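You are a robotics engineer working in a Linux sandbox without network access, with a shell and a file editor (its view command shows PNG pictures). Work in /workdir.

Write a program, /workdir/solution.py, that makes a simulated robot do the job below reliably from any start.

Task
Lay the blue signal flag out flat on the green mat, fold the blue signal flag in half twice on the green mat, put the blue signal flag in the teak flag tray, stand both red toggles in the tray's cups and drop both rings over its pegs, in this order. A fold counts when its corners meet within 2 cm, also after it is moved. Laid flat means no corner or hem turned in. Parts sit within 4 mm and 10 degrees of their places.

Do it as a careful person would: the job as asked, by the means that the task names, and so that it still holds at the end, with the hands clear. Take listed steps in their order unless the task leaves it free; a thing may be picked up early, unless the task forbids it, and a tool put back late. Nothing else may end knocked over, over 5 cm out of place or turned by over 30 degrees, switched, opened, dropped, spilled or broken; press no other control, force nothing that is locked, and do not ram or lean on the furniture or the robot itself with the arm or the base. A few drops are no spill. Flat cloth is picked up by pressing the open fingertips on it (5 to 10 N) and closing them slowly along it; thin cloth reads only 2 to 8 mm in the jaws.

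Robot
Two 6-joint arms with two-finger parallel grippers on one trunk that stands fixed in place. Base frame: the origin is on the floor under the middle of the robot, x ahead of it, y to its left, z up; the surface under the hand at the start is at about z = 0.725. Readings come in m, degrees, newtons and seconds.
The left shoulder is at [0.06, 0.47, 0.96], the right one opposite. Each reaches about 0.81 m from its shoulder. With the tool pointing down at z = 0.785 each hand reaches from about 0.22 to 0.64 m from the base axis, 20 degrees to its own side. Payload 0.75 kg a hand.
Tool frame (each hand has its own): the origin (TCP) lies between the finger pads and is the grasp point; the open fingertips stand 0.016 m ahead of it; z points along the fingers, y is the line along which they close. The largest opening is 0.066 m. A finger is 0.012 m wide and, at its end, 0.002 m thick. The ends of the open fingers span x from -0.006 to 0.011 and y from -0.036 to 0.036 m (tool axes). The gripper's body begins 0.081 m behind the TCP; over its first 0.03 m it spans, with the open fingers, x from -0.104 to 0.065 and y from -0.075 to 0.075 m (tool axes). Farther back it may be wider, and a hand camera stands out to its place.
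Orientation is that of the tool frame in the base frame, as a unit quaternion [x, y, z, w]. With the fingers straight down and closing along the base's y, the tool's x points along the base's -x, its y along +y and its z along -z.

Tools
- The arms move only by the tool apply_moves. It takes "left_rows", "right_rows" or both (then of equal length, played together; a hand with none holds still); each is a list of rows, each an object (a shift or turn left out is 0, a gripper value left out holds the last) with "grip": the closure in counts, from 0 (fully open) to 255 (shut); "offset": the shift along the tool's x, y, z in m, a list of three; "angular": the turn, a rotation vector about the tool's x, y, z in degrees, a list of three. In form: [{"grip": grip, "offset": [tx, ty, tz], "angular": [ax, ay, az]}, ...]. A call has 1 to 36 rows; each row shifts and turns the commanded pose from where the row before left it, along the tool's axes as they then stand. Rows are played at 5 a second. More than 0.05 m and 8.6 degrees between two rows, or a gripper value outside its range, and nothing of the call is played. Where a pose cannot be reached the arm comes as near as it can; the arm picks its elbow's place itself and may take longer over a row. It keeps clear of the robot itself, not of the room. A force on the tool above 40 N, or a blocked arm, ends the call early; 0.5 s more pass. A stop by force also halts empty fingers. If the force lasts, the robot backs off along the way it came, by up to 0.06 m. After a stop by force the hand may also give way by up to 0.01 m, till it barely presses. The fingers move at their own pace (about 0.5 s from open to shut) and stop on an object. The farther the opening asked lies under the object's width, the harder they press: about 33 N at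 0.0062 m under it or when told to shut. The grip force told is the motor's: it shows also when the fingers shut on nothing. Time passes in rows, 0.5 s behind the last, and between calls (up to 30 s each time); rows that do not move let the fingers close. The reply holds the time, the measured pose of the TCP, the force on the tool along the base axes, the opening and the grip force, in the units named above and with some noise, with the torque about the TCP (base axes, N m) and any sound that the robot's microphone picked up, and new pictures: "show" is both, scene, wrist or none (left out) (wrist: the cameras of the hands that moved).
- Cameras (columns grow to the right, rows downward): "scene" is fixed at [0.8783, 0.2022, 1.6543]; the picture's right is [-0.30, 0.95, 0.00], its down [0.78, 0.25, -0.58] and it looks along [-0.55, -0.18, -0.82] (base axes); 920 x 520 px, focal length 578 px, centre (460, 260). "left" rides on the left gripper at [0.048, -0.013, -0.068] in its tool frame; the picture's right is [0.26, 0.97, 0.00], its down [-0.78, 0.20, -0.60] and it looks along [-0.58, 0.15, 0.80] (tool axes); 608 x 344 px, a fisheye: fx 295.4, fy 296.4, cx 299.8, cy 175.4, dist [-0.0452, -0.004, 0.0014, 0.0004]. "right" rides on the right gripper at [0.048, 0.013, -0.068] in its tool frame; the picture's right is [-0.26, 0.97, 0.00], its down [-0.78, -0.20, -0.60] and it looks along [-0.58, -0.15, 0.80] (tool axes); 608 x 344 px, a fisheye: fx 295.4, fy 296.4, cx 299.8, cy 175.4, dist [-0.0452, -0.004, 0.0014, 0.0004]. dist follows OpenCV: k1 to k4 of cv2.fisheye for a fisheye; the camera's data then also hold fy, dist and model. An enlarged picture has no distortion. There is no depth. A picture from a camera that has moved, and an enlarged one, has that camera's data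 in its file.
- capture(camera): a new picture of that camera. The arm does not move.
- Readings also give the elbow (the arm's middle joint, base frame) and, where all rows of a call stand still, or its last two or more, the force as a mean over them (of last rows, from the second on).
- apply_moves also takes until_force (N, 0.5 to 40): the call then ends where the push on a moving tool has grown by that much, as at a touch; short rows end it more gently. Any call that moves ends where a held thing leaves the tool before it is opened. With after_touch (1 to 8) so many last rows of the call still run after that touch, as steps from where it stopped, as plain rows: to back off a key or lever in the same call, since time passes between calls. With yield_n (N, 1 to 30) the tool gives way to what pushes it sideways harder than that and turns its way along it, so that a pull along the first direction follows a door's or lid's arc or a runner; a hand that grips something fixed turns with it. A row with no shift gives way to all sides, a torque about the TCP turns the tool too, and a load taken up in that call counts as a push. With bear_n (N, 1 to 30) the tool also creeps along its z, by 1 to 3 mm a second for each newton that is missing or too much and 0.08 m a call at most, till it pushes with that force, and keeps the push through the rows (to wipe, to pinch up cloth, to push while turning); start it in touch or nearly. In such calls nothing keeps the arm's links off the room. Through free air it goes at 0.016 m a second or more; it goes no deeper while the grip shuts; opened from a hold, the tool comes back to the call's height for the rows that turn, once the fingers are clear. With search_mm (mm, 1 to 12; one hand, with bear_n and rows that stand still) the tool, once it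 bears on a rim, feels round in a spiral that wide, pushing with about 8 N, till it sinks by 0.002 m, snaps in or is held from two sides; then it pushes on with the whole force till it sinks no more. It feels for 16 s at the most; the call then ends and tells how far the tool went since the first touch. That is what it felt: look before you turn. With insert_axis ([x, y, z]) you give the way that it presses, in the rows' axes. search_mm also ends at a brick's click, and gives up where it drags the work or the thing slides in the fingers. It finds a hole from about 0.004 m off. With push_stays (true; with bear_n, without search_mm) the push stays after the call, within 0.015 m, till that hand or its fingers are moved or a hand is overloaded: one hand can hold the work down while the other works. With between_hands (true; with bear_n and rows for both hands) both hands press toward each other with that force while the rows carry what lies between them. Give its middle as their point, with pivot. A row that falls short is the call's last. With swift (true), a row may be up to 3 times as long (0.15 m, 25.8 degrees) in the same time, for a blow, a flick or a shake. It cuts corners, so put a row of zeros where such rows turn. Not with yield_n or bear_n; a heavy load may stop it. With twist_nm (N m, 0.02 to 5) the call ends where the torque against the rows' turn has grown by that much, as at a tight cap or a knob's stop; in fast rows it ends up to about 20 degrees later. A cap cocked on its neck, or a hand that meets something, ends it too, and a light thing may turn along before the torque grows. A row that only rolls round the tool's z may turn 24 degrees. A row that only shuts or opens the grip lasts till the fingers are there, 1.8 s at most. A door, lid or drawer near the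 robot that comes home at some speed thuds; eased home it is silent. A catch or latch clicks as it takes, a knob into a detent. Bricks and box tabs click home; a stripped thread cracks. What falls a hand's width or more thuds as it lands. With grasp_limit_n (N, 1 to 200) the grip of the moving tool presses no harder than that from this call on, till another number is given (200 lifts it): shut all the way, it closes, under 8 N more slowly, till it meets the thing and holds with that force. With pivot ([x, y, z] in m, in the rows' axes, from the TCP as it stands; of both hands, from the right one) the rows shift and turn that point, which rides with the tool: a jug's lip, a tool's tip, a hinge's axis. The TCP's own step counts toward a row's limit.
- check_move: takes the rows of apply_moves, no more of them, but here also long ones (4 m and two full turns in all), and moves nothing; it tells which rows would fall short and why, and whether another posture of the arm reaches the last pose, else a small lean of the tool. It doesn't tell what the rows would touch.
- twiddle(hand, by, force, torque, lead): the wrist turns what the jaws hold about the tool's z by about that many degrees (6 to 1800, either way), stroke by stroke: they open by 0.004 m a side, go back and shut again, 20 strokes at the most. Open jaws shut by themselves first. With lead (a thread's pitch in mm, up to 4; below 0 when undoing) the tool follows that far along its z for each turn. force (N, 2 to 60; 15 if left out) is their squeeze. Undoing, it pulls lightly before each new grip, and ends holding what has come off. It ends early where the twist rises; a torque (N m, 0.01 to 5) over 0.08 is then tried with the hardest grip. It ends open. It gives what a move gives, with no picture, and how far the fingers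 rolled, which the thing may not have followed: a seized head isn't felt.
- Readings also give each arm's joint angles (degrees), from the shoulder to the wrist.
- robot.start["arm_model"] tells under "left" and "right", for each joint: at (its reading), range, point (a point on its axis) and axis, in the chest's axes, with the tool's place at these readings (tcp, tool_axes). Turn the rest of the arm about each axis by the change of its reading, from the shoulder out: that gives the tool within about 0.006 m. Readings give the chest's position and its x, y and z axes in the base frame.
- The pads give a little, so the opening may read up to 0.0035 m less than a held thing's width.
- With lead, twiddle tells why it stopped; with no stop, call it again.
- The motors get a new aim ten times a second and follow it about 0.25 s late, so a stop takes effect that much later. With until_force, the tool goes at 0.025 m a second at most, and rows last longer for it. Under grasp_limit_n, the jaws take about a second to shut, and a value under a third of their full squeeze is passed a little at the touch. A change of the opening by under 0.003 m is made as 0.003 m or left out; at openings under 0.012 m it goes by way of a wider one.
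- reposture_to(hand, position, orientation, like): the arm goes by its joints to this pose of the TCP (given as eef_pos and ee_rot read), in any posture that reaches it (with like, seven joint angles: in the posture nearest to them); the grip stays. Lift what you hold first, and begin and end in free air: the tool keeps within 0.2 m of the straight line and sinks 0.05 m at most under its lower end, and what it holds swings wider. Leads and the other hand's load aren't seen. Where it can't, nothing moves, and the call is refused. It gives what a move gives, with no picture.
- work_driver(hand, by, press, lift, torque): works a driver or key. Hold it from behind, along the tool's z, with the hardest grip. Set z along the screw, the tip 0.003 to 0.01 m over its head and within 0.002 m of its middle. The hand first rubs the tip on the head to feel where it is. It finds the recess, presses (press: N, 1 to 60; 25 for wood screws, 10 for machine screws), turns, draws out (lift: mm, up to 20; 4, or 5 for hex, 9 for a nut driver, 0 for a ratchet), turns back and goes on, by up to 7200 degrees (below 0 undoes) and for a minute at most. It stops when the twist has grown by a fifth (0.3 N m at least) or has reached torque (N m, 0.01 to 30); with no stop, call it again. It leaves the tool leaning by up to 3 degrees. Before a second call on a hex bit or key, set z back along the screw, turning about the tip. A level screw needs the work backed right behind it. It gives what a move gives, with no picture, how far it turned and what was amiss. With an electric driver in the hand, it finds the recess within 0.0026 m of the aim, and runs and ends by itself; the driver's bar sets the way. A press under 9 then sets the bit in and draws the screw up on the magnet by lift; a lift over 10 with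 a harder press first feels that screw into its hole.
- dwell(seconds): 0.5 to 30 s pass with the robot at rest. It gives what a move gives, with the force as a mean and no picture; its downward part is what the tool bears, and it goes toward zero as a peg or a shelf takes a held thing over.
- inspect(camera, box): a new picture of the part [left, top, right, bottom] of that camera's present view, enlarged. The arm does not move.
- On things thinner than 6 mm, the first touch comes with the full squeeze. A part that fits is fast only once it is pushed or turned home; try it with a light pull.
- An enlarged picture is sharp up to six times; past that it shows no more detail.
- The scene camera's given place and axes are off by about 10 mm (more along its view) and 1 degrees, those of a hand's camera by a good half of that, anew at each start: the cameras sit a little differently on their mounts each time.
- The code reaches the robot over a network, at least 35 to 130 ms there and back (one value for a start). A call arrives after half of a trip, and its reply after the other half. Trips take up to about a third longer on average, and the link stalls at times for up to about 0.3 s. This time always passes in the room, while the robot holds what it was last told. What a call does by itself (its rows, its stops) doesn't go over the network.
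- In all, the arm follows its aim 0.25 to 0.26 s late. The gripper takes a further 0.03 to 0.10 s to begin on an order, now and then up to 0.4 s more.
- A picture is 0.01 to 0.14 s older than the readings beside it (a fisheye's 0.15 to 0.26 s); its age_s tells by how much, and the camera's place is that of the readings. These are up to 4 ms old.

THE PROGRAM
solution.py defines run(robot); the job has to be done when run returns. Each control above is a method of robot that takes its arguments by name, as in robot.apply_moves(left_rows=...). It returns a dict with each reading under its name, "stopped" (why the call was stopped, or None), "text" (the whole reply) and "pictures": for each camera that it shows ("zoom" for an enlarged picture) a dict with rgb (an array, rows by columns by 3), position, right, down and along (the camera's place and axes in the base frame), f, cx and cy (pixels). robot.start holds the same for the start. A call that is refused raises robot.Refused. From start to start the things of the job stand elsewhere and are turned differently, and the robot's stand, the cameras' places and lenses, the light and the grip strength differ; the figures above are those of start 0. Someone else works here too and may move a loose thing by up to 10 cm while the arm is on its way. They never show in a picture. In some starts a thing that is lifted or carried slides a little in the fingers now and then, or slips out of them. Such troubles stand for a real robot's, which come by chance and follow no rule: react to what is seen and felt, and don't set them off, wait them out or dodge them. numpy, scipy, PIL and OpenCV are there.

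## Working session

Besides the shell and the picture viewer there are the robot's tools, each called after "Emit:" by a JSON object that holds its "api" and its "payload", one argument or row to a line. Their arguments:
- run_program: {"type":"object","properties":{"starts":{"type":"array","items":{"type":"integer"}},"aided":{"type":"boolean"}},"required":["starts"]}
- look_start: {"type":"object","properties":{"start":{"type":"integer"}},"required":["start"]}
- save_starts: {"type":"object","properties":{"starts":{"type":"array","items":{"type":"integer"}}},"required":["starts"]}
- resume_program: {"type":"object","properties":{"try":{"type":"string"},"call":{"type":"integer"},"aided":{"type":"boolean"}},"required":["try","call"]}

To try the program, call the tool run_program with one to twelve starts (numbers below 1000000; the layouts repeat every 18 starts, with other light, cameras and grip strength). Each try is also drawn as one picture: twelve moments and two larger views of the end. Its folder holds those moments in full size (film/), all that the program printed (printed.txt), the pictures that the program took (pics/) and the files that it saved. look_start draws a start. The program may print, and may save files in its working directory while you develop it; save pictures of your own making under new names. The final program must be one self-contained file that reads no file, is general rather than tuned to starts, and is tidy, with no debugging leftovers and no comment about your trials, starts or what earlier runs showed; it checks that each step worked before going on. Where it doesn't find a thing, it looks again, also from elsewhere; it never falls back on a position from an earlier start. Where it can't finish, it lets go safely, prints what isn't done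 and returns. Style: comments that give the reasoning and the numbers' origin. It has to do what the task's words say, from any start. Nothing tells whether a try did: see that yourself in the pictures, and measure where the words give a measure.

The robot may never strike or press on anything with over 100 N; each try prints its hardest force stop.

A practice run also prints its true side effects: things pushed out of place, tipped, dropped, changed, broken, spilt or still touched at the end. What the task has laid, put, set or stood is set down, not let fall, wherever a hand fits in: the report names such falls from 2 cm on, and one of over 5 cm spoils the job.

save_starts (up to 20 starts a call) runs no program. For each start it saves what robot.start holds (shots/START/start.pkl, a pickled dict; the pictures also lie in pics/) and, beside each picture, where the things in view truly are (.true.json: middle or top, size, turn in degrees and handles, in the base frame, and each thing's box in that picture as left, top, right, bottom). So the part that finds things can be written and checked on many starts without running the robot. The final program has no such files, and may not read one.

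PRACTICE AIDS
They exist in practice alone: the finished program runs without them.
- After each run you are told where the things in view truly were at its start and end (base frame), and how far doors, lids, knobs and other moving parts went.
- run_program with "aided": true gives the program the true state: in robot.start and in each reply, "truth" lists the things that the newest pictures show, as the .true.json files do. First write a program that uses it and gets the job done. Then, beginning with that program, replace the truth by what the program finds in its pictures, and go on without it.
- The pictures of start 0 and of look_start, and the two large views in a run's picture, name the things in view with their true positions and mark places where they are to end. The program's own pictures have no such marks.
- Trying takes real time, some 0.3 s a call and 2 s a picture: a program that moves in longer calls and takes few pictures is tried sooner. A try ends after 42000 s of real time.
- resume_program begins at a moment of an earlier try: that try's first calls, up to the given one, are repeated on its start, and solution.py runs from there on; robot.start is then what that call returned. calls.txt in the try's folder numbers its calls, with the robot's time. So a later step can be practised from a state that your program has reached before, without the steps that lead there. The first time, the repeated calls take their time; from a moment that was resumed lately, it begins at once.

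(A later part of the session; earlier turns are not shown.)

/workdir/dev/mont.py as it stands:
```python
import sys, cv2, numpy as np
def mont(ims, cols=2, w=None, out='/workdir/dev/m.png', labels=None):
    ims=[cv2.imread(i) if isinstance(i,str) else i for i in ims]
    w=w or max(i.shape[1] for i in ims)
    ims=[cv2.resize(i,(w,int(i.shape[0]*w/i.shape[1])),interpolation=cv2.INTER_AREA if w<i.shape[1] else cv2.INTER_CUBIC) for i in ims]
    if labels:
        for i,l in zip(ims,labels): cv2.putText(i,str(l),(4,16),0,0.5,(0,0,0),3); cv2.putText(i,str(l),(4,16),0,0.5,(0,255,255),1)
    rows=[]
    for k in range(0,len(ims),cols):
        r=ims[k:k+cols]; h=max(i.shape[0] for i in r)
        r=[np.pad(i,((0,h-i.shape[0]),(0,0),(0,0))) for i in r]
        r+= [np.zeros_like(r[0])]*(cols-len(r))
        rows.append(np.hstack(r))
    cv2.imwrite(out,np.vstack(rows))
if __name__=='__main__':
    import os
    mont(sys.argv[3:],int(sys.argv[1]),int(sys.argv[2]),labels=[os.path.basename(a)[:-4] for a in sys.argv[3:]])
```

```bash
cd /workdir; cat src/70_parts.py
```

```text
# ---------------------------------------------------------------- stowing toggles and rings

# Only the left hand reaches the loose parts and only the right one the tray, so
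# each part is passed on by this place on the mat.
HANDOVER = np.array([0.31, 0.0, TABLE])
# A lying toggle is taken along the first bearing with the fingers leaning back, and stood
# up along the second with them leaning forward: the hand stays 28 mm off the table both times.
LYING_YAW, LYING_LEAN, RAISING_YAW = -45, -35, 120


def nimble(arm, T):
    return arm.stretch(T) < REACH and platform_gap(T) > 0.012 and arm.posture(T) is not None


def standing(held, yaw, bottom):
    """The tool pose that stands a held part, given in tool axes, upright on this point."""
    R = attitude(yaw)
    R = turn(unit(np.cross(R @ held.axis, -UP)) * np.radians(held.tilt)) @ R
    return frame(R, bottom + UP * held.HALF - R @ held.centre)


class PartMover:
    """Finds the toggles and rings and brings them to their cups and pegs."""

    def __init__(self, rig, keeper):
        self.rig, self.keeper = rig, keeper
        self.filled, self.misses, self.last = [], 0, None

    def arm_for(self, point):
        """The arm that works at this place; the other one gets out of its way."""
        arm = self.rig.right if point[1] < 0.04 else self.rig.left
        retire(self.rig, [self.rig.other(arm)])
        return arm

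    def guesses(self, kind):
        """Places where such a part may be: where it just was, then by the scene camera, then by the hands'."""
        rig, half = self.rig, np.array([0.19, 0.22])
        if self.last is not None:
            yield kind(self.last)
        retire(rig, rig.arms)
        scene = rig.look(rig.scene)
        # The mat comes first, so that the hand-over place is free for the next part.
        for middle in ([0.4, 0.0], [0.4, 0.38], [0.4, -0.38]):
            view = rig.close_up(rig.scene, scene, box_corners(at(middle - half, TABLE), at(middle + half, TABLE)))
            dbg('keep', rig, 'zone', view)
            yield from kind.candidates(view, middle, half)
        for y, x in itertools.product((0.32, 0.54, 0.08, -0.16, -0.4), (0.32, 0.52)):
            arm = self.arm_for([x, y])
            view = rig.peer({arm: lookout(arm, at([x, y], TABLE), 0.26, arm.outward([x, y]))}, jaws={arm: JAW})[arm]
            dbg('keep', rig, 'sweep', view)
            yield from kind.candidates(view, [x, y], 0.15)

    def is_loose(self, part):
        return all(np.linalg.norm((part.centre - self.keeper.tray.world(socket))[:2]) > 0.022
                   for socket in self.filled)

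    def examine(self, guess):
        """The part near this guess from close by, with the picture that shows it; or None."""
        rig, arm = self.rig, self.arm_for(guess.centre)
        pose = lookout(arm, guess.centre, 0.19, arm.outward(guess.centre))
        if arm.posture(pose) is None or platform_gap(pose) < 0.012:
            return None
        view = rig.peer({arm: pose}, jaws={arm: JAW})[arm]
        dbg('keep', rig, 'look', view)
        for rough in list(filter(self.is_loose, guess.candidates(view, guess.centre, 0.05)))[:2]:
            zoom = rig.close_up(arm, view, box_corners(rough.centre - 0.03, rough.centre + 0.03))
            part = rough.fitted(zoom)
            dbg('part', rig, 'lookz', part, zoom)
            if part:
                return part, zoom
        return None

    def search(self, kind):
        for _ in range(2):
            for guess in filter(self.is_loose, self.guesses(kind)):
                found = self.examine(guess)
                if found:
                    return found
        raise Trouble(f"a {kind.NAME} is not to be found")

    def grasps(self, arm, part, view):
        """Tool poses that take the part across its level diameter, the best first."""
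        ways = []
        if part.tilt < 12:
            # The fingertips need free ground, which shows no edges.
            plan = Plan(view, part.centre, 0.03, part.centre[2] + part.GRIP, 0.0005)
            clutter = np.linalg.norm(slopes(plan.rgb, 1.5), axis=(2, 3))
            for turned in range(-120, 121, 20):
                R = attitude(arm.outward(part.centre) + turned)
                x, y = np.moveaxis(np.abs((plan.points - part.centre) @ R[:, :2]), -1, 0)
                cost = clutter[(x < 0.008) & (np.abs(y - part.WIDTH / 2 - 0.007) < 0.005)].mean()
                ways.append((cost + 1e-4 * abs(turned), R, part.GRIP))
        else:
            for yaw, sign in ((bearing(part.axis), -1), (bearing(-part.axis), 1)):
                turned = abs(wrapped(yaw - arm.outward(part.centre))) / 180
                ways.append((2 + turned, attitude(yaw), 0.0))
                if part.tilt < 45:
                    ways.append((turned, attitude(yaw, sign * min(part.tilt, 33)), part.GRIP))
                elif np.linalg.norm(part.centre - HANDOVER) < 0.05 and abs(wrapped(yaw - LYING_YAW)) < 25:
                    ways.append((0, attitude(yaw, LYING_LEAN), -sign * part.GRIP))
        # The middle of the pads lies 2.5 mm toward the camera from the tool's axis.
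        poses = [tips_at(part.centre + shift * part.axis + R @ [-0.0025, 0, part.BITE], R)
                 for _, R, shift in sorted(ways, key=lambda way: way[0])]
        return [T for T in poses if nimble(arm, T)]

    def grips(self, arm, part):
        """Whether the jaws read this part's width, less the 1.5 mm that the pads give."""
        return abs(arm.width + 0.0015 - part.WIDTH) < 0.003

    def pick(self, arm, part, view):
        """Take the part; returns it in tool axes, or None with the hand open and clear."""
        rig, grasps = self.rig, self.grasps(arm, part, view)
        if not grasps:
            raise Trouble(f"a {part.NAME} lies out of reach")
        # After a miss the hand comes another way, and opens less so that it fits into a gap.
        grasp, opening = grasps[2 * (self.misses // 2) % len(grasps)], part.WIDTH + (0.015, 0.008)[self.misses % 2]
        view = rig.peer({arm: shifted(grasp, -0.04 * grasp[:3, 2])}, 0.06, jaws={arm: opening})[arm]
        zoom = rig.close_up(arm, view, part.surround(0.008))
        fresh = part.fitted(zoom, known=True)
        dbg('part', rig, 'hoverz', fresh, zoom)
        if fresh is None:
            return None
        grasp = shifted(grasp, fresh.centre - part.centre)
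        rig.home_in({arm: grasp}, (0.02, 0.009, 0.0))
        dbg('goal', rig, 'grasp', arm, grasp)
        if tips_of(arm.pose)[2] < tips_of(grasp)[2] + 0.003:
            rig.hold([arm], 3, jaws={arm: 0})
            dbg('arm', rig, 'shut', arm)
            if self.grips(arm, part):
                self.misses = 0
                return fresh.moved(inverse(arm.pose))
        self.misses += 1
        self.let_go(arm, opening)
        return None

    def let_go(self, arm, opening):
        self.rig.hold([arm], 2, jaws={arm: opening})
        self.rig.move({arm: [shifted(arm.pose, UP * h) for h in (0.012, 0.045)]}, 0.08)

    def carry(self, arm, held, pose, clearance):
        """Bring the held part to a pose with its bottom so high, and measure it in the jaws there.

        Returns it and the camera's picture; a part that has slipped out is None.
        """
        rig = self.rig
        below = tips_of(arm.pose)[2] - held.moved(arm.pose).points()[:, 2].min()
        view = rig.peer({arm: pose}, clearance + max(below, 0.0 if held.tilt < 30 else 0.02))[arm]
        fresh = None
        if self.grips(arm, held):
            part = held.moved(arm.pose)
            zoom = rig.close_up(arm, view, part.surround(0.008))
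            fresh = part.fitted(zoom, known=True) or part
            dbg('part', rig, 'heldz', fresh, zoom)
        dbg('arm', rig, 'carried', arm)
        return fresh and fresh.moved(inverse(arm.pose)), view

    def set_down(self, arm, held):
        """Stand the held part on the hand-over place, or lay it there if it is held crosswise."""
        def goal():
            if held.tilt < 25:
                return standing(held, arm.outward(HANDOVER), HANDOVER)
            if arm is self.rig.right and held.RED and held.tilt < 65 and abs(bearing(held.axis)) < 20:
                return standing(held, RAISING_YAW, HANDOVER)
            R = attitude(LYING_YAW)
            return frame(R, HANDOVER - at(R @ held.centre, (held.points() @ R[2]).min()))
        opening, self.last = held.WIDTH + 0.012, HANDOVER + UP * held.HALF
        held, _ = self.carry(arm, held, shifted(goal(), UP * 0.025), 0.032)
        if held and not self.rig.reply["stopped"]:
            self.rig.home_in({arm: goal()}, (0.014, 0.006, 0.0005))
            dbg('goal', self.rig, 'down', arm, goal())
        self.let_go(arm, opening)

    def enter(self, held, mouth):
        """Lower the held part from the pose at its socket's mouth to its seat; tells whether it went in."""
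        rig, arm = self.rig, self.rig.right
        for _ in range(3):
            rig.move({arm: shifted(mouth, UP * 0.018)}, 0.1)
            rig.home_in({arm: mouth}, (0.011, 0.006, 0.0015))
            dbg('goal', rig, 'mouth', arm, mouth)
            if np.linalg.norm((arm.pose - mouth)[:2, 3]) < held.PLAY:
                break
        for depth in (0.0035, 0.007):
            rig.move({arm: shifted(mouth, -UP * depth)}, 0.04, free=False)
            dbg('goal', rig, 'in', arm, mouth)
            if arm.force[2] > 8:
                rig.move({arm: shifted(mouth, UP * 0.012)}, 0.06)
                return False
        bottom = held.moved(arm.pose).centre[2] - held.HALF
        rig.move({arm: shifted(arm.pose, UP * (TABLE + held.SEAT - bottom))}, 0.04)
        dbg('goal', rig, 'seat', arm, mouth)
        return True

    def insert(self, held, socket):
        """Put the part that the right hand holds into its cup or over its peg, or else set it down."""
        rig, arm, tray = self.rig, self.rig.right, self.keeper.tray
        expected, ahead, opening = tray.world(socket), heading(tray.yaw), held.WIDTH + 0.009
        # What is measured is least sure along the camera's view, so further attempts aim to either side.
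        for shift in (0.0, -0.0013, 0.0013):
            # The part waits 22 mm beyond the socket, where it does not hide it.
            hover = standing(held, tray.yaw, at(expected + 0.022 * ahead, TABLE + held.CARRY))
            held, view = self.carry(arm, held, hover, held.CARRY)
            if held is None:
                break
            zoom = rig.close_up(arm, view, box_corners(expected - 0.022, expected + 0.022))
            top = held.SOCKET(expected).fitted(zoom)
            dbg('keep', rig, 'socketz', zoom)
            dbg('log', 'socket off', top and mm(top.centre - expected), 'held', mm(held.centre), round(held.tilt))
            if top is None or held.tilt > 15:
                return self.set_down(arm, held)
            if self.enter(held, standing(held, tray.yaw, top.centre + shift * ahead)):
                break
        else:
            return self.set_down(arm, held)
        self.let_go(arm, opening)

    def bring(self, kind, socket):
        """Take one loose part, by way of the hand-over place, to this socket."""
        for _ in range(10):
            part, view = self.search(kind)
            arm, self.last = self.arm_for(part.centre), part.centre
            held = self.pick(arm, part, view)
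            if held and arm is self.rig.right and held.tilt < 15:
                self.last = None
                return self.insert(held, socket)
            if held:
                self.set_down(arm, held)

    def vacant(self, kind, sockets):
        """Those of the sockets that hold no such part within 4 mm and 10 degrees, by a fresh look."""
        rig, arm = self.rig, self.arm_for(HANDOVER)
        tray, vacant, self.filled = self.keeper.find(), [], []
        view = rig.peer({arm: lookout(arm, tray.world(sockets).mean(0), 0.19, tray.yaw)})[arm]
        for socket in sockets:
            seat = kind(at(tray.world(socket), TABLE + Tray.SEATS + kind.HALF))
            zoom = rig.close_up(arm, view, seat.surround(0.012))
            part = seat.fitted(zoom, known=True)
            dbg('part', rig, 'seatz', part, zoom)
            if part and part.tilt < 10 and np.abs(part.centre - seat.centre).max() < 0.007:
                self.filled.append(socket)
            else:
                vacant.append(socket)
        return vacant

    def stow(self, kind, sockets):
        for _ in range(8):
            vacant = self.vacant(kind, sockets)
            if not vacant:
                return
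            self.keeper.make_room(HANDOVER[0], HANDOVER[1] - 0.06)
            self.bring(kind, vacant[0])
        raise Trouble(f"a {kind.NAME} does not go into its place")
```

```bash
cd /workdir; cat src/60_flag.py src/65_fold.py
```

```text
# ---------------------------------------------------------------- spreading the flag

AHEAD, LEFT = np.array([1.0, 0.0, 0.0]), np.array([0.0, 1.0, 0.0])


def choose_place(rig, mat):
    """Where to spread the flag, as (near hem, middle line): on the mat and clear of the board."""
    things = wooden_things(rig.look(rig.scene))
    board = [part[:, 1].min() for part in things if part[:, 1].min() > mat.place[1]]
    clutter = min(board, default=mat.place[1] + MAT[1] / 2) - 0.012
    room = (MAT[1] - FLAG[1]) / 2 - 0.012
    # Both hands reach best near the robot's middle line.
    middle = min(np.clip(0.0, mat.place[1] - room, mat.place[1] + room), clutter - FLAG[1] / 2)
    return np.array([mat.place[0] - FLAG[0] / 2 + 0.005, max(middle, mat.place[1] - room)])


def flat_corners(place):
    return corners_from([at(place + [FLAG[0] / 2, 0] + way[:2] * FLAG / 2, TABLE) for way in DIAGONALS])


def view_sides(rig, corners):
    """Each hand's picture of its side of the flag."""
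    hems = {rig.left: (corners[0], corners[3]), rig.right: (corners[1], corners[2])}

    def poses(apart):
        return {arm: lookout(arm, (a.spot(0.02, 0.05) + b.spot(0, 0.05)) / 2 + apart * arm.side * LEFT,
                             0.28, -arm.side * 100) for arm, (a, b) in hems.items()}
    # Over a flag that is bunched up, the two hands would meet.
    apart = first_good(np.arange(0, 0.16, 0.01), lambda apart: hand_gap(*poses(apart).values()) > 0.03)
    return rig.peer(poses(apart), jaws={arm: JAW for arm in hems})


def shortfalls(corners):
    """How much shorter than the flag's own its left, near, right and far hems measure."""
    points = np.array([corner.point for corner in corners])
    return np.tile(FLAG, 2) - np.linalg.norm(points - np.roll(points, 1, 0), axis=1)


class Survey:
    """The flag as the hands see it from both sides; its corners are None if they do not."""

    def __init__(self, rig, mat, expected):
        views, sides = view_sides(rig, expected), [rig.left, rig.right, rig.right, rig.left]
        dbg('keep', rig, 'sides', *views.values())
        middle = np.mean([corner.point for corner in expected], axis=0)
        self.borders = {arm: Border(view, middle + LEFT * arm.side * 0.13, np.array([0.24, 0.16]), 0.001, mat)
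                        for arm, view in views.items()}
        tips = [self.borders[arm].extreme(way) for arm, way in zip(sides, DIAGONALS)]
        self.corners, self.flat = None, False
        if any(tip is None for tip in tips):
            return
        self.corners = corners_from(tips)
        # The far left tip curls up and so seems to lie 6 mm farther off than it does.
        self.short = shortfalls(self.corners) + [0.006, 0, 0.002, 0]
        exact = [corner.seen(views[arm], 0.04, (0.14, 0.08)) for corner, arm in zip(self.corners, sides)]
        dbg('corners', rig, 'outer', self.corners)
        dbg('corners', rig, 'exact', exact)
        # A corner that is turned in would leave a gap; one that only curls up moves 12 mm at most.
        whole = all(corner is None or np.linalg.norm(tip - corner.point) < 0.016
                    for tip, corner in zip(tips, exact))
        exact = corners_from([tip if corner is None else corner.point for tip, corner in zip(tips, exact)])
        # The old pleats leave waves that take up some 15 mm of the width even when it is drawn taut.
        across = np.abs(shortfalls(exact)[1::2])
        dbg('log', 'short', mm(self.short), mm(across), whole)
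        if whole and self.short[::2].max() < 0.011 and across.max() < 0.026 and across.sum() < 0.04:
            self.corners, self.flat = exact, True


def spread(rig, survey, place, station):
    """Press on both side hems and draw them to where they belong.

    The station counts from the near corners, or back from the far ones if it is negative.
    """
    force, goals, hems, ends = 6.0, {}, {}, {}
    pair = survey.corners[:2] if station > 0 else survey.corners[:1:-1]
    # On the left the fingers have to stay on the white strip, clear of the pleats.
    for arm, corner, inset in zip(rig.arms, pair, (0.015, 0.022)):
        out = arm.side * np.sign(station) * np.cross(UP, corner.along)
        first, second = (corner.spot(abs(station) + s * JAW, 0) for s in (-0.5, 0.5))
        first, second = (p + out * survey.borders[arm].bulge(p, out) for p in (first, second))
        hems[arm] = (first + second) / 2, arm.side * np.sign(station) * unit(np.cross(UP, second - first))
        spot = hems[arm][0] - inset * hems[arm][1]
        goals[arm] = tips_at(spot, leaning(arm, [spot + UP * 0.05], bearing(-hems[arm][1]), 15))
    rig.travel(lifted(goals, 0.05), 0.05)
    press(rig, goals, force, {arm: JAW for arm in goals}, 0.008)
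    for arm, (hem, out) in hems.items():
        # Taut cloth would rise in a ridge between the hands, so each leaves 4.5 mm of slack.
        y = place[1] + arm.side * (FLAG[1] / 2 - 0.0045 - (hem - tips_of(arm.pose)) @ out)
        end = at([place[0] + 0.004 + station % FLAG[0], y], TABLE)
        ends[arm] = tips_at(end, leaning(arm, [end], -arm.side * 90, 15))
    drag(rig, ends, force)
    let_up(rig, rig.arms)


def draw_out(rig, survey, place, arm):
    """Pull a ruck out of this arm's side: the other hand takes the near hem, this one the far hem."""
    force, other = 6.0, rig.other(arm)
    near, far = survey.corners[::3] if arm is rig.left else survey.corners[1:3]
    # The other hand reaches 0.16 m across the robot's middle line.
    inset = max(0.04, arm.side * near.point[1] - 0.16)
    own, opposite = survey.short[::2] if arm is rig.left else survey.short[2::-2]
    gain = own + (opposite - own) * inset / FLAG[1] - 0.003
    back = np.clip(near.point[0] - place[0], 0, gain)
    spots = {other: near.spot(0.025, inset), arm: far.spot(0.03, inset)}
    ways = {other: -back * near.along, arm: (gain - back) * near.along}
    goals = {a: tips_at(p, leaning(a, [p + UP * 0.05, p + ways[a]], a.outward(p), 6)) for a, p in spots.items()}
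    # The hands go there and back in turn, for their ways cross.
    for a in (arm, other):
        rig.travel({a: shifted(goals[a], UP * 0.05)}, 0.05, jaws={a: 0.02})
    press(rig, goals, force, {a: 0.02 for a in goals}, 0.008)
    drag(rig, {a: shifted(a.pose, ways[a]) for a in goals}, force)
    let_up(rig, rig.arms)
    retire(rig, [other])


def lay_flat(rig, mat, place):
    """Bring the flag to lie flat at the place, and return its corners."""
    expected = None
    for _ in range(9):
        if expected is None:
            retire(rig, rig.arms)
            expected = rough_flag(rig, mat) or flat_corners(place)
        survey = Survey(rig, mat, expected)
        dbg('state', rig, f'flat={survey.flat}', [])
        if survey.corners is None:
            expected = None
            continue
        middle = np.mean([corner.point for corner in survey.corners], axis=0)[:2]
        if survey.flat and np.abs(middle - place - [FLAG[0] / 2, 0]).max() < 0.025:
            return survey.corners
        left, near, right, far = survey.short
        if min(near, far) > 0.04 or survey.flat:
            # The white strip shows widest a little short of the middle.
            spread(rig, survey, place, 0.135)
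        elif max(left, right) > 0.011:
            draw_out(rig, survey, place, rig.left if left > right else rig.right)
        else:
            spread(rig, survey, place, 0.07 if near > far else -0.07)
        expected = flat_corners(place)
    raise Trouble("the flag does not lie flat")
# ---------------------------------------------------------------- folding the flag

# Both folds are made alike: the middle line is pinched up, the two halves hang down
# side by side, and a quick swing lays them down trailing behind the hand. So the
# corners meet by symmetry, and no fingertip has to part one thin layer from another.

FOLD_LINE = 0.33       # where the first fold is laid down: the hands stay clear of the platform
# One row each: the way still to go, the height, and how far the hand leans the way it goes.
# The way shrinks faster than the height, so the hems touch down trailing and do not roll under.
FIRST_SWING = [(0.113, 0.112, 22), (0.032, 0.052, 16), (0.006, 0.025, 9), (0.0, 0.014, 6)]
SECOND_SWING = [(0.16, 0.13, 20), (0.07, 0.058, 4), (0.035, 0.022, -8)]
# The lift before the second swing: the share of the way to the swing's start, and the height.
SECOND_LIFT = [(0, 0.02), (0, 0.06), (0.05, 0.11), (0.2, 0.155), (0.45, 0.185), (0.72, 0.198), (0.92, 0.198),
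               (1, 0.19)]


def swing(rig, rows):
    """Play one pose a row, fast enough for the hanging cloth to trail as it lands."""
    rig.run({arm: arm.line(poses, [1] * len(poses)) for arm, poses in rows.items()}, swift=True, free=False)


def release(rig, poses):
    """Lower the fold to these poses, open a little and draw the fingers off it along their length."""
    rig.move(poses, 0.06, grasp_limit_n=200)
    rig.hold(list(poses), 2, jaws={arm: 0.015 for arm in poses})
    rig.move({arm: shifted(T, -0.045 * T[:3, 2]) for arm, T in poses.items()}, 0.08)


def take_up(rig, arms):
    """Take the push off after a pinch and firm the grip; tells whether there is cloth in it."""
    rig.run({arm: [arm.joints] for arm in arms}, push={arm: -UP for arm in arms}, grasp_limit_n=20)
    dbg('grip', rig, arms)
    return has_cloth(arms)


def first_fold(rig, corners, place):
    """Double the flat flag, far hem on near hem. Tells whether the hands kept their hold."""
    arms, opening, force, goals = rig.arms, 0.044, 9.0, {}
    for arm, near, far in zip(arms, corners, corners[::-1]):
        along = unit(far.point - near.point)
        inward = -arm.side * np.cross(UP, along)
        # The half that lands on top comes out 6 mm short, so the pinch is made off the middle.
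        spot = (near.point + far.point) / 2 + 0.016 * inward + 0.003 * along
        goals[arm] = tips_at(spot, leaning(arm, [spot + UP * 0.04], bearing(inward), 5))
    rig.travel(lifted(goals, 0.04), 0.05, jaws={arm: opening for arm in arms})
    press(rig, goals, force, {arm: opening for arm in arms}, 0.006)
    dbg('aim', rig, goals)
    pinch(rig, goals, force, opening)
    dbg('pinched', rig)
    taken = {arm: arm.pose for arm in arms}
    span = min(np.linalg.norm(tips_of(taken[rig.left]) - tips_of(taken[rig.right])) + 0.003, FLAG[1] - 0.034)
    # Each half hangs 0.128 m, and its hem clears the mat by 30 mm when the swing begins.
    height, start = (FLAG[0] - opening) / 2 + 0.03, FOLD_LINE + 0.258

    def hands(x, height, tilt):
        return {arm: tips_at([x, place[1] + arm.side * span / 2, TABLE + height],
                             tilted(attitude(-arm.side * 90, 5), -AHEAD, tilt)) for arm in arms}

    def by_arm(steps):
        return {arm: [step[arm] for step in steps] for arm in arms}

    if take_up(rig, arms):
        x = np.mean([tips_of(T)[0] for T in taken.values()])
        rig.move(by_arm([lifted(taken, 0.03), hands(x, height, 0), hands(start, height, 25)]), 0.12, rest=3)
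    if not has_cloth(arms):
        release(rig, lifted(taken, 0.012))
        return False
    # The swing stops 30 mm short; the slow rest of the way draws the layers straight.
    swing(rig, by_arm([hands(FOLD_LINE + 0.03 + way, height, tilt) for way, height, tilt in FIRST_SWING]))
    release(rig, hands(FOLD_LINE, 0.006, -22))
    return True


def open_corners(rig, outline):
    """The points of the doubled flag's left and right open corners, or None if it does not lie straight."""
    expected = {rig.left: outline[3], rig.right: outline[2]}
    views = rig.peer({arm: tips_at(c.spot(0.015, 0.0, 0.062), attitude(bearing(c.inward), 12))
                      for arm, c in expected.items()}, 0.05, jaws={arm: JAW for arm in expected})
    dbg('keep', rig, 'layers', *views.values())
    left, right = (c.seen(views[arm], lengths=(0.08, 0.07)) for arm, c in expected.items())
    if left and right and abs(np.linalg.norm(left.point - right.point) - FLAG[1]) < 0.014:
        return left.point, right.point
    return None


def second_fold(rig, mat, arm, left, right):
    """Double the flag again, given its open corners. Returns where it then lies, or None."""
    opening, force, yaw = 0.065, 10.0, bearing(left - right) - 90
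    # The pinch is near the middle of the doubled flag's depth, so that it hangs straight.
    aim = spot = (left + right) / 2 - 0.06 * heading(yaw) + 0.001 * LEFT
    goal = tips_at(spot, leaning(arm, [spot + UP * 0.05], yaw))
    rig.travel({arm: shifted(goal, UP * 0.05), rig.other(arm): resting_place(rig.other(arm))}, 0.07,
               jaws={arm: opening})
    for attempt in range(3):
        press(rig, {arm: shifted(goal, aim - spot)}, force, {arm: opening}, 0.012)
        # A miss across the flag counts twice at its corners.
        miss = (tips_of(arm.pose) - spot) * [1, 1, 0]
        dbg('aim2', rig, arm, goal)
        if abs(miss[1]) < 0.002 or attempt == 2:
            break
        aim = aim - 0.6 * miss
        let_up(rig, [arm])
    pinch(rig, {arm: goal}, force, opening)
    dbg('shape', rig, 'pinched')
    taken, lean = tips_of(arm.pose), np.degrees(np.arccos(-goal[2, 2]))

    def hand(xy, height, tilt, askew=0.0):
        def pose(give):
            R = tilted(attitude(askew * yaw, askew * lean), -LEFT, tilt - arm.side * give)
            return tips_at(at(xy, TABLE + height), R)
        return pose(first_good(range(0, 50, 2), lambda give: arm.stretch(pose(give)) < REACH - 0.01))

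    # The fold is laid down where this arm reaches both ends of the 0.275 m swing.
    end = np.array([mat.place[0] - 0.05, -0.05 if arm is rig.left else -0.15, TABLE])
    rows = [hand(taken + share * (end + 0.275 * LEFT - taken), height, share * 30, 1 - share)
            for share, height in SECOND_LIFT]
    rows += [hand(end + way * LEFT, height, tilt) for way, height, tilt in SECOND_SWING]
    # Given time, the hanging layers would sag apart; so lift and swing are one motion.
    if take_up(rig, [arm]):
        swing(rig, {arm: rows})
    if not has_cloth([arm]):
        release(rig, {arm: shifted(arm.pose, UP * 0.01)})
        return None
    release(rig, {arm: hand(end, 0.008, -22)})
    dbg('shape', rig, 'FOLD2')
    return end + 0.075 * LEFT


def fold_flag(rig, mat, keeper):
    """Lay the flag flat and fold it twice; returns where the folded flag lies."""
    retire(rig, rig.arms)
    place = choose_place(rig, mat)
    for _ in range(4):
        keeper.find()
        keeper.make_room(0.32, place[1] - FLAG[1] / 2 - 0.012)
        if first_fold(rig, lay_flat(rig, mat, place), place):
            break
    else:
        raise Trouble("the flag slips from the fingers")
    dbg('pairs', rig, 'FOLD1')
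    # The roll of the fold takes up some cloth, so the open hems lie 117 mm beyond the fingers.
    outline = corners_from([at([FOLD_LINE + 0.049, place[1]] + way[:2] * [0.068, FLAG[1] / 2], TABLE)
                            for way in DIAGONALS])
    arm = rig.right if mat.place[1] < 0.02 else rig.left
    for _ in range(6):
        corners = open_corners(rig, outline)
        middle = corners and second_fold(rig, mat, arm, *corners)
        if middle is not None:
            cloth = folded_flag(rig, middle)
            dbg('log', 'folded size', mm(np.ptp(cloth, axis=0)))
            if np.ptp(cloth, axis=0).max() < 0.6 * FLAG[1]:
                join_corners(rig, arm, cloth, heading(50), TABLE, anyway=True)
                return middle
        # A ruck is drawn out as it was from the flat flag; both layers go with the fingertips.
        survey = Survey(rig, mat, outline)
        if survey.corners:
            spread(rig, survey, [FOLD_LINE - 0.019, place[1]], 0.08)
    raise Trouble("the second fold does not come about")


# ---------------------------------------------------------------- bringing the corners together

def folded_flag(rig, middle):
    """The points that the folded flag covers, as the right hand sees them about here."""
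    arm = rig.right
    for turned in (0, 50):
        view = rig.peer({arm: lookout(arm, middle, 0.28, turned, -5), rig.left: resting_place(rig.left)},
                        jaws={arm: JAW})[arm]
        dbg('keep', rig, 'bundle', view)
        plan = Plan(view, middle, 0.24, TABLE + 0.012, 0.002)
        parts = blobs(closed(opened(is_blue(smooth(plan.rgb)), 1) & view.shows(plan.points), 3), 1500)
        if parts:
            return plan.points[parts[0]]
    raise Trouble("the folded flag is not to be found")


def view_tips(rig, arm, near, out):
    """The folded flag's corner tips near a point and the way they point, from close by."""
    for turned in (0, -30, 30):
        # The left hand looks at them from outside, the right one over the flag.
        point = near + UP * 0.06 - arm.side * 0.005 * out
        pose = tips_at(point, leaning(arm, [point], bearing(-arm.side * out) + turned, 12))
        view = rig.peer({arm: pose, rig.other(arm): resting_place(rig.other(arm))}, 0.06, jaws={arm: JAW})[arm]
        zoom = rig.close_up(arm, view, box_corners(near - [0.06, 0.06, 0], near + [0.06, 0.06, 0]))
        dbg('keep', rig, 'tips', view, zoom)
        found = loose_corners(zoom, near, out)
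        dbg('tips', rig, near, found)
        if found:
            return found
    raise Trouble("the flag's corners are not to be seen")


def squeeze(rig, arm, first, second, out):
    """Set a fingertip on each of two corners and shut the jaws; returns where the corners then lie.

    Each corner swings about the flag's middle. The hand draws outward meanwhile,
    or the cloth would only buckle and spring back.
    """
    force, opening = 9.0, np.clip(np.linalg.norm(first - second) + 0.006, 0.026, JAW)
    square = unit(np.cross(first - second, UP))
    spot, pull = (first + second) / 2 - 0.009 * out, 0.4 * opening * out
    R = leaning(arm, [spot + pull + UP * 0.03], bearing(-arm.side * square * np.sign(square @ out)), 10)
    # A leaning fingertip touches with the edge that lies 8.5 mm off the tool's axis.
    goal = tips_at(at(spot - 0.0085 * R[:, 0], spot[2]), R)
    dbg('log', 'squeeze', mm(opening), 'out', round(bearing(out)), 'yaw', round(bearing(-R[:, 0])), 'lean', round(np.degrees(np.arccos(-R[2, 2]))))
    # The fingertips come down on a slant, which strokes curled tips outward instead of folding them in.
    for height, back, speed in ((0.04, 0.014, 0.15), (0.02, 0.014, 0.07), (0.009, 0.007, 0.04), (0.0005, 0, 0.03)):
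        rig.move({arm: shifted(resting(goal), UP * height - out * back)}, speed, free=back > 0, jaws={arm: opening})
    bear(rig, [arm], force)
    stroke(rig, {arm: goal}, force, {arm: [[opening]]})
    dbg('aim', rig, {arm: goal})
    dbg('shape', rig, 'down')
    start = tips_of(arm.pose)
    for share in np.linspace(0, 1, 4 if opening > 0.03 else 3)[1:]:
        width = opening + share * (0.003 - opening)
        if rig.move({arm: tips_at(at(start + share * pull, tips_of(arm.pose)[2]), R)}, 0.03,
                    push={arm: force * (0.4 * out - UP)}, jaws={arm: width})["stopped"]:
            arm.push = np.zeros(3)
            bear(rig, [arm], force)
        stroke(rig, {arm: goal}, force, {arm: [[width]]})
    rig.run({arm: [arm.joints] * 2}, push={arm: -UP}, jaws={arm: 0.012})
    rig.move({arm: [shifted(arm.pose, UP * h) for h in (0.004, 0.008, 0.035)]}, 0.1)
    dbg('shape', rig, 'SQ')
    return (first + second) / 2 + pull


def join_corners(rig, arm, cloth, out, level, anyway=False):
    """See that the folded flag's four corners meet; they point about this way and lie on this level.

    With anyway they are squeezed at least once, for a white tip on the white strip does not show.
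    """
    near = at(cloth[np.argmax(cloth @ out)], level)
    # The curled tips stand up to 12 mm above the lowest, which leaves 16 mm of the 20 allowed.
    enough = 0.013 if anyway else 0.016
    for attempt in range(5):
        tips, way = view_tips(rig, arm, near, out)
        spread = np.linalg.norm(tips[:, None] - tips, axis=2).max()
        if anyway and attempt == 0:
            # The hidden tip lies back along the strip from the leftmost one.
            tips = np.vstack([tips, tips[np.argmax(tips @ np.cross(UP, way))] - 0.01 * AHEAD])
        elif spread < enough:
            return
        # A squeeze helps corners that lie side by side, not those that lie one behind the other.
        pairs = [(a, b) for a, b in itertools.combinations(tips, 2)
                 if abs((a - b) @ np.cross(UP, way)) > max(0.8 * abs((a - b) @ way), 0.005)]
        if not pairs or attempt == 4:
            break
        near = squeeze(rig, arm, *max(pairs, key=lambda pair: np.linalg.norm(pair[0] - pair[1])), way)
    if spread > 0.02:
        dbg('log', 'WOULD GIVE UP', mm(spread))
        dbg('keep', rig, 'none'); return
        raise Trouble("the flag's corners do not meet")


# ---------------------------------------------------------------- putting the flag into the tray

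def scoop(rig, edge, yaw):
    """Take all layers at the second fold: one fingertip holds them down, the other slides under."""
    arm, opening, force = rig.right, 0.056, 6.0

    def axes(yaw):
        return leaning(arm, [edge + UP * 0.05 + heading(yaw + 90) * (opening - 0.012)], yaw)
    # Far to the left the hand rather turns outward than leans by over 16 degrees.
    yaw = first_good([yaw, yaw + 15, yaw + 30], lambda yaw: -axes(yaw)[2, 2] > np.cos(np.radians(17)))
    across = heading(yaw + 90)
    goal = dipped(tips_at(edge + across * (opening / 2 - 0.012), axes(yaw)), -across, 0.0007, opening)
    rig.travel({arm: shifted(goal, UP * 0.06)}, 0.07, jaws={arm: opening})
    press(rig, {arm: goal}, force, {arm: opening}, 0.025)
    stroke(rig, {arm: goal}, force, {arm: [[opening]]})
    rig.move({arm: tips_at(tips_of(arm.pose) + across * (opening - 0.005) / 2, goal[:3, :3])}, 0.016,
             push={arm: -force * UP}, jaws={arm: 0}, rest=2)
    rig.run({arm: [arm.joints]}, push={arm: -UP})
    dbg('shape', rig, 'scooped')
    return has_cloth([arm])


def stow_flag(rig, keeper, middle):
    """Draw the folded flag by its fold over the tray's left wall, till all of it lies inside."""
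    arm = rig.right
    for _ in range(5):
        tray = keeper.find()
        cloth = folded_flag(rig, middle)
        middle, inside = at(cloth.mean(0), TABLE), tray.holds(cloth, 0.003).mean()
        dbg('log', 'bundle', mm(middle[:2]), 'inside', inside.round(3))
        dbg('shape', rig, 'seen')
        if inside > 0.99:
            return join_corners(rig, arm, cloth, heading(tray.yaw + 50), TABLE + Tray.FLOOR)
        yaw = tray.yaw if inside > 0.2 else 0.0
        own = (cloth - middle) @ turn(UP * np.radians(yaw))
        edge = middle + heading(yaw + 90) * own[np.abs(own[:, 0]) < 0.015, 1].min()
        edge[2] += Tray.FLOOR * tray.holds(edge)
        if scoop(rig, edge, yaw):
            # Left of the tray's middle, height, and how far the hand leans the way it goes.
            steps = [(0.16, 0.07, 20), (0.06, 0.055, 20), (-0.06, 0.035, 5), (-0.06, 0.016, 0)]
            now = apply(inverse(tray.pose), tips_of(arm.pose))[1]
            path = [tips_at(tray.world([Tray.INSIDE[0], min(left, now), height]),
                            tilted(attitude(tray.yaw), -tray.pose[:3, 1], tilt)) for left, height, tilt in steps]
            rig.move({arm: [shifted(arm.pose, UP * 0.03)] + path}, 0.1)
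            dbg('shape', rig, 'in')
            middle = at(tips_of(arm.pose), TABLE) + 0.08 * tray.pose[:3, 1]
        rig.hold([arm], 2, jaws={arm: 0.024})
    raise Trouble("the flag does not go into the tray")
```

```bash
cd /workdir; cat dev/devtools.py dev/full.py dev/tp.py
```

```text
import pickle, os, time, traceback
np.set_printoptions(suppress=True,linewidth=200,precision=4)
_f=open("log.txt","w")
def log(*a):
    _f.write(" ".join(str(i) for i in a)+"\n"); _f.flush()
def thing(r,name): return [t for t in r.get('truth',[]) if t['name']==name]
def logflag(rig,tag=''):
    f=thing(rig.reply,'blue signal flag')
    if f: f=f[0]; log('   flag',tag,f['own_corners'],'open',f['lies_open'],'top',f['top_z'])
    return f
def logarm(rig,tag,goals=None):
    for a in goals or rig.arms:
        log(f"{tag:9s}{a.name[0]} t{rig.reply['t']:.1f} tip",tips_of(a.pose).round(4),'err',((tips_of(a.pose)-tips_of(goals[a]))*1000).round(1) if goals else '','F',a.force,'w',a.width,rig.reply[a.name+'_grasp_force'],rig.reply['stopped'] or '')
def save_cal(rig,mat,name='cal.pkl'):
    pickle.dump(dict(bal=[c.balance for c in [rig.scene]+rig.arms],mat=mat.place,scene=rig.scene.mount,arms={a.name:(a.offsets,a.mount,a.command,a.grip) for a in rig.arms}),open(name,'wb'))
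def load_cal(rig,name,cmd=False):
    d=pickle.load(open(name,'rb')); rig.scene.mount=d['scene']
    for c,b in zip([rig.scene]+rig.arms,d['bal']): c.balance=b
    for a in rig.arms:
        a.offsets,a.mount=d['arms'][a.name][:2]
        if cmd: a.command,a.grip=d['arms'][a.name][2:]
    return Mat(*d['mat'])

_n=[0]
def snap(rig,tag,c=(0.42,0.02),half=0.26,z=TABLE):
    P=rig.scene_view.pixels(np.array([[c[0]+a*half*0.8,c[1]+b*half,z] for a in(-1,1) for b in(-1,1)]))
    v=rig.look(rig.scene,np.r_[np.maximum(P.min(0),0),np.minimum(P.max(0),[919,519])])
    keep(v,tag); return v
def keep(v,tag):
    _n[0]+=1; cv2.imwrite(f's{_n[0]:02d}_{tag}.jpg',np.clip(v.rgb[...,::-1],0,255).astype(np.uint8))
START=int(os.getcwd().split('start')[-1].split('_')[0])
VIEWS=[]; DEV=dict(off=np.zeros(2))
def pack(v): return dict(rgb=np.clip(v.rgb,0,255).astype(np.uint8),focal=v.focal,centre=v.centre,dist=v.dist,pose=v.pose,who=v.owner.name,tool=getattr(v.owner,'pose',None),width=getattr(v.owner,'width',None))
def mm(x): return (np.asarray(x)*1000).round().astype(int).tolist()
def truth(rig,name='blue signal flag'):
    if rig.reply.get('truth'): DEV['truth']=rig.reply['truth']
    return [t for t in DEV.get('truth',[]) if t['name']==name]
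def true_corners(rig):
    f=truth(rig); return np.array(f[0]['own_corners'])+np.r_[DEV['off'],0] if f else None
def dbg(kind,*a):
    if kind=='log': return log('  ',*a)
    if kind=='reach':
        e=np.linalg.norm(tips_of(a[0].chain(a[2])[0])-tips_of(a[1]))
        if e>0.002: log('   UNREACHED',a[0].name,mm(e),mm(tips_of(a[1])),np.degrees(a[2]).round())
        return
    rig=a[0]; t=f"t{rig.reply['t']:.0f}"
    if kind=='state':
        C=true_corners(rig); s=''
        if C is not None:
            f=truth(rig)[0]; D=np.linalg.norm(C[:,None]-C,axis=2)*1000
            s=f"C {mm(C-UP*TABLE)} d03 {D[0,3]:.0f} d12 {D[1,2]:.0f} MAX {D.max():.0f} open {f['lies_open']} top {f['top_z']}".replace(', ',',')
        log(f"S {a[1]:8s}",t,*[f"{x.name[0]}{mm(tips_of(x.pose)-UP*TABLE)}w{x.width*1000:.1f}".replace(', ',',') for x in a[2]],s,(rig.reply['stopped'] or '')[:50])
    elif kind=='stroke': log('     stroke',*[f"{x.name[0]} {np.degrees(np.arcsin(x.pose[2,1])-a[2][x]):.2f} z{(tips_of(x.pose)[2]-TABLE)*1000:.1f} F{x.force[2]:.0f} w{x.width*1000:.1f} |" for x in a[1]],(rig.reply['stopped'] or '')[:50])
    elif kind=='keep':
        truth(rig)
        for v in a[2:]: keep(v,a[1]+v.owner.name[0]); VIEWS.append((a[1],pack(v),DEV.get('truth'),DEV['off']))
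    elif kind=='zoom': dbg('keep',rig,a[1],rig.look(a[2],(120,0,480,220)))
    elif kind=='wrist': dbg('keep',rig,a[1],rig.look(a[2]))
    elif kind=='corners':
        C=true_corners(rig)
        log('   V',a[1],*[None if c is None else mm((c.point-(0 if C is None else C[i]))[:2]) for i,c in enumerate(a[2])])
    elif kind=='upper':
        C=true_corners(rig); arm,c,g=a[1:]; i=0 if c.inward[1]<0 else 1
        log('   V upper',arm.name[0],None if g is None else mm(g),'' if C is None else f"true {mm([(C[3-i]-c.point)@c.along,(C[3-i]-c.point)@c.inward])} corner err {mm((c.point-C[i])[:2])}")
    elif kind=='tray':
        T=truth(rig,'teak flag tray'); log('   V tray',t,mm(a[1].place[:2]),round(a[1].yaw,1),'' if not T else f"err {mm(a[1].place[:2]-T[0]['centre'][:2]-DEV['off'])} {a[1].yaw-T[0]['yaw']-90:.1f}")
    elif kind=='arm': x=a[2]; log(f"   A {a[1]:8s}",t,x.name[0],((tips_of(x.pose)-UP*TABLE)*1000).round(1),f"w{x.width*1000:.1f}",'F',x.force,(rig.reply['stopped'] or '')[:60],*a[3:])
    elif kind=='goal': x=a[2]; log(f"   G {a[1]:8s}",t,x.name[0],'off',((tips_of(x.pose)-tips_of(a[3]))*1000).round(1),'rot',round(np.degrees(np.linalg.norm(rotvec(x.pose[:3,:3].T@a[3][:3,:3]))),1),'F',x.force,(rig.reply['stopped'] or '')[:60])
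    elif kind=='part':
        dbg('keep',rig,a[1],a[3]); p=a[2]; T=truth(rig,'flag toggle')+truth(rig,'halyard ring'); s=''
        if p and T:
            q=min(T,key=lambda q:np.linalg.norm(q['centre']-p.centre)); s=f"err {((p.centre-q['centre']-np.r_[DEV['off'],0])*1000).round(1)} {q['name'][-6:]} tilt {q['tilt']}"
        log('   P',a[1],t,*([p.NAME,mm(p.centre-TABLE*UP),f'tilt {p.tilt:.0f}'] if p else ['NONE']),s)
    elif kind in globals(): globals()[kind](*a)
def begin(robot):
    """fresh start or resumed try"""
    path=f'/workdir/dev/cal/{START}.pkl'
    if robot.start['t']>1:
        s0=pickle.load(open('/workdir/shots/0/start.pkl','rb'))
        for k in ('arm_model','chest axes','chest position'): robot.start.setdefault(k,s0[k])
    rig=Rig(robot)
    if os.path.exists(path) and (robot.start['t']>1 or DEV.get('cached',True)):
        mat=load_cal(rig,path)
        for x in rig.arms: x.grip=255*(1-x.width/JAW)
    else:
        mat=calibrate(rig); save_cal(rig,mat)
    import json
    T=json.load(open(f'/workdir/shots/{START%18}/pics/000_scene.true.json'))['things']
    DEV['off']=mat.place[:2]-[t for t in T if t['name']=='green mat'][0]['top'][:2]
    return rig,mat
def guarded(f):
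    def run(robot):
        try: f(robot)
        except Trouble as e: log('TROUBLE',e); print('TROUBLE',e)
        except Exception: log(traceback.format_exc()); print('CRASH')
        finally: pickle.dump(VIEWS,open('views.pkl','wb'))
    return run
def fresh(rig):
    if not rig.reply.get('truth'):
        r=rig.robot.capture(camera='scene')
        if r.get('truth'): DEV['truth']=r['truth']
    return true_corners(rig)
def aim(rig,goals): log('   aim',*[f"{a.name[0]}{((tips_of(a.pose)-tips_of(T))*1000).round(1)}" for a,T in goals.items()])
def pinched(rig):
    C=fresh(rig)
    if C is not None: log('PINCH',*[f"{a.name[0]} w{a.width*1000:.1f} d {mm([tips_of(a.pose)[0]-C[i,0], C[3-i,0]-tips_of(a.pose)[0]])}" for i,a in enumerate(rig.arms)])
def aim2(rig,arm,T):
    C=true_corners(rig); log('   aim2',arm.name[0],((tips_of(arm.pose)-tips_of(T))*1000).round(1),round(wrapped(bearing(arm.pose[:3,1])-bearing(T[:3,1])),1),*([] if C is None else ['vs truth y',mm(tips_of(arm.pose)[1]-C[:,1].mean()),'yaw',round(wrapped(bearing(arm.pose[:3,1])-bearing(C[0]+C[3]-C[1]-C[2])),1)]))
def pairs(rig, tag):
    C=fresh(rig)
    if C is None: return
    f = truth(rig)[0]
    log(f"P {tag:7s} t{rig.reply['t']:.0f} L short/in/z", mm([C[0,0]-C[3,0], C[0,1]-C[3,1]]), mm(C[[0,3],2]-TABLE), 'R', mm([C[1,0]-C[2,0], C[2,1]-C[1,1]]), mm(C[[1,2],2]-TABLE), 'at', mm(C[0,:2]), mm(C[1,:2]), f['lies_open'], f['top_z'])
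def shape(rig, tag):
    C=fresh(rig)
    if C is None: return
    f = truth(rig)[0]; D = np.linalg.norm(C[:, None] - C, axis=2) * 1000; H=np.linalg.norm((C[:, None] - C)[...,:2], axis=2) * 1000; m = C.mean(0) * [1, 1, 0] + TABLE * UP
    log(f"Q {tag:7s} t{rig.reply['t']:.0f} MAX {D.max():.0f} H {H.max():.0f} at {mm(m[:2])} {mm(C - m)} top {f['top_z']}".replace(', ', ','), *[f"w{a.width*1000:.1f}" for a in rig.arms], (rig.reply['stopped'] or '')[:60])
ORDER=[216,217,218,219,220,221,222,223,224,228,230,232]
def grip(rig,arms): log('   grip',*[f"{a.name[0]} w{a.width*1000:.1f} {rig.reply[a.name+'_grasp_force']}" for a in arms])
def tips(rig,near,found):
    C=true_corners(rig)
    if found is None: return log('   tips NONE near',mm(near[:2]))
    T,u=found; m=T.mean(0) if C is None else C.mean(0)
    log('   tips',mm((T-m)[:,:2]),'spread',mm(np.linalg.norm(T[:,None]-T,axis=2).max()),'way',round(bearing(u)),'near off',mm((near-m)[:2]),'' if C is None else f"true {mm((C-m)[:,:2])}")
def calibrated(rig,mat):
    import json
    T=json.load(open(f'/workdir/shots/{START%18}/pics/000_scene.true.json'))['things']
    DEV['off']=mat.place[:2]-[t for t in T if t['name']=='green mat'][0]['top'][:2]
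    save_cal(rig,mat); log('CAL',rig.reply['t'],'mat',mm(mat.place[:2]),'off',mm(DEV['off']))
run=guarded(run)
import sys,glob,pickle,time,re,json; sys.path.insert(0,'/workdir/dev')
from mont import mont
exec('\n\n'.join(open(f).read() for f in sorted(glob.glob('/workdir/src/*.py'))))
NOTE=[]
def dbg(kind,*a):
    if kind=='log': NOTE.append(' '.join(map(str,a)).replace('np.float64',''))
def note():
    s='; '.join(NOTE); NOTE.clear(); return s
def mk(d):
    v=View.__new__(View); v.rgb=d['rgb'].astype(np.float32); v.focal=d['focal']; v.centre=d['centre']; v.dist=d['dist']; v.pose=d['pose']; v.eye=v.pose[:3,3]; return v
np.set_printoptions(suppress=True,linewidth=200,precision=3)
def mm(x): return (np.asarray(x)*1000).round().astype(int).tolist()
def load(run,tags):
    for d in sorted(glob.glob(f'/workdir/runs/{run}_start*' if len(run)==3 else f'/workdir/runs/{run}')):
        for tag,v,T,off in pickle.load(open(d+'/views.pkl','rb')):
            if tag in tags: yield int(d.split('start')[-1]),tag,mk(v),v,T,np.r_[off,0]
def things(T,name,off): return [(np.array(t['centre'])+off,t) for t in T if t['name']==name]
```

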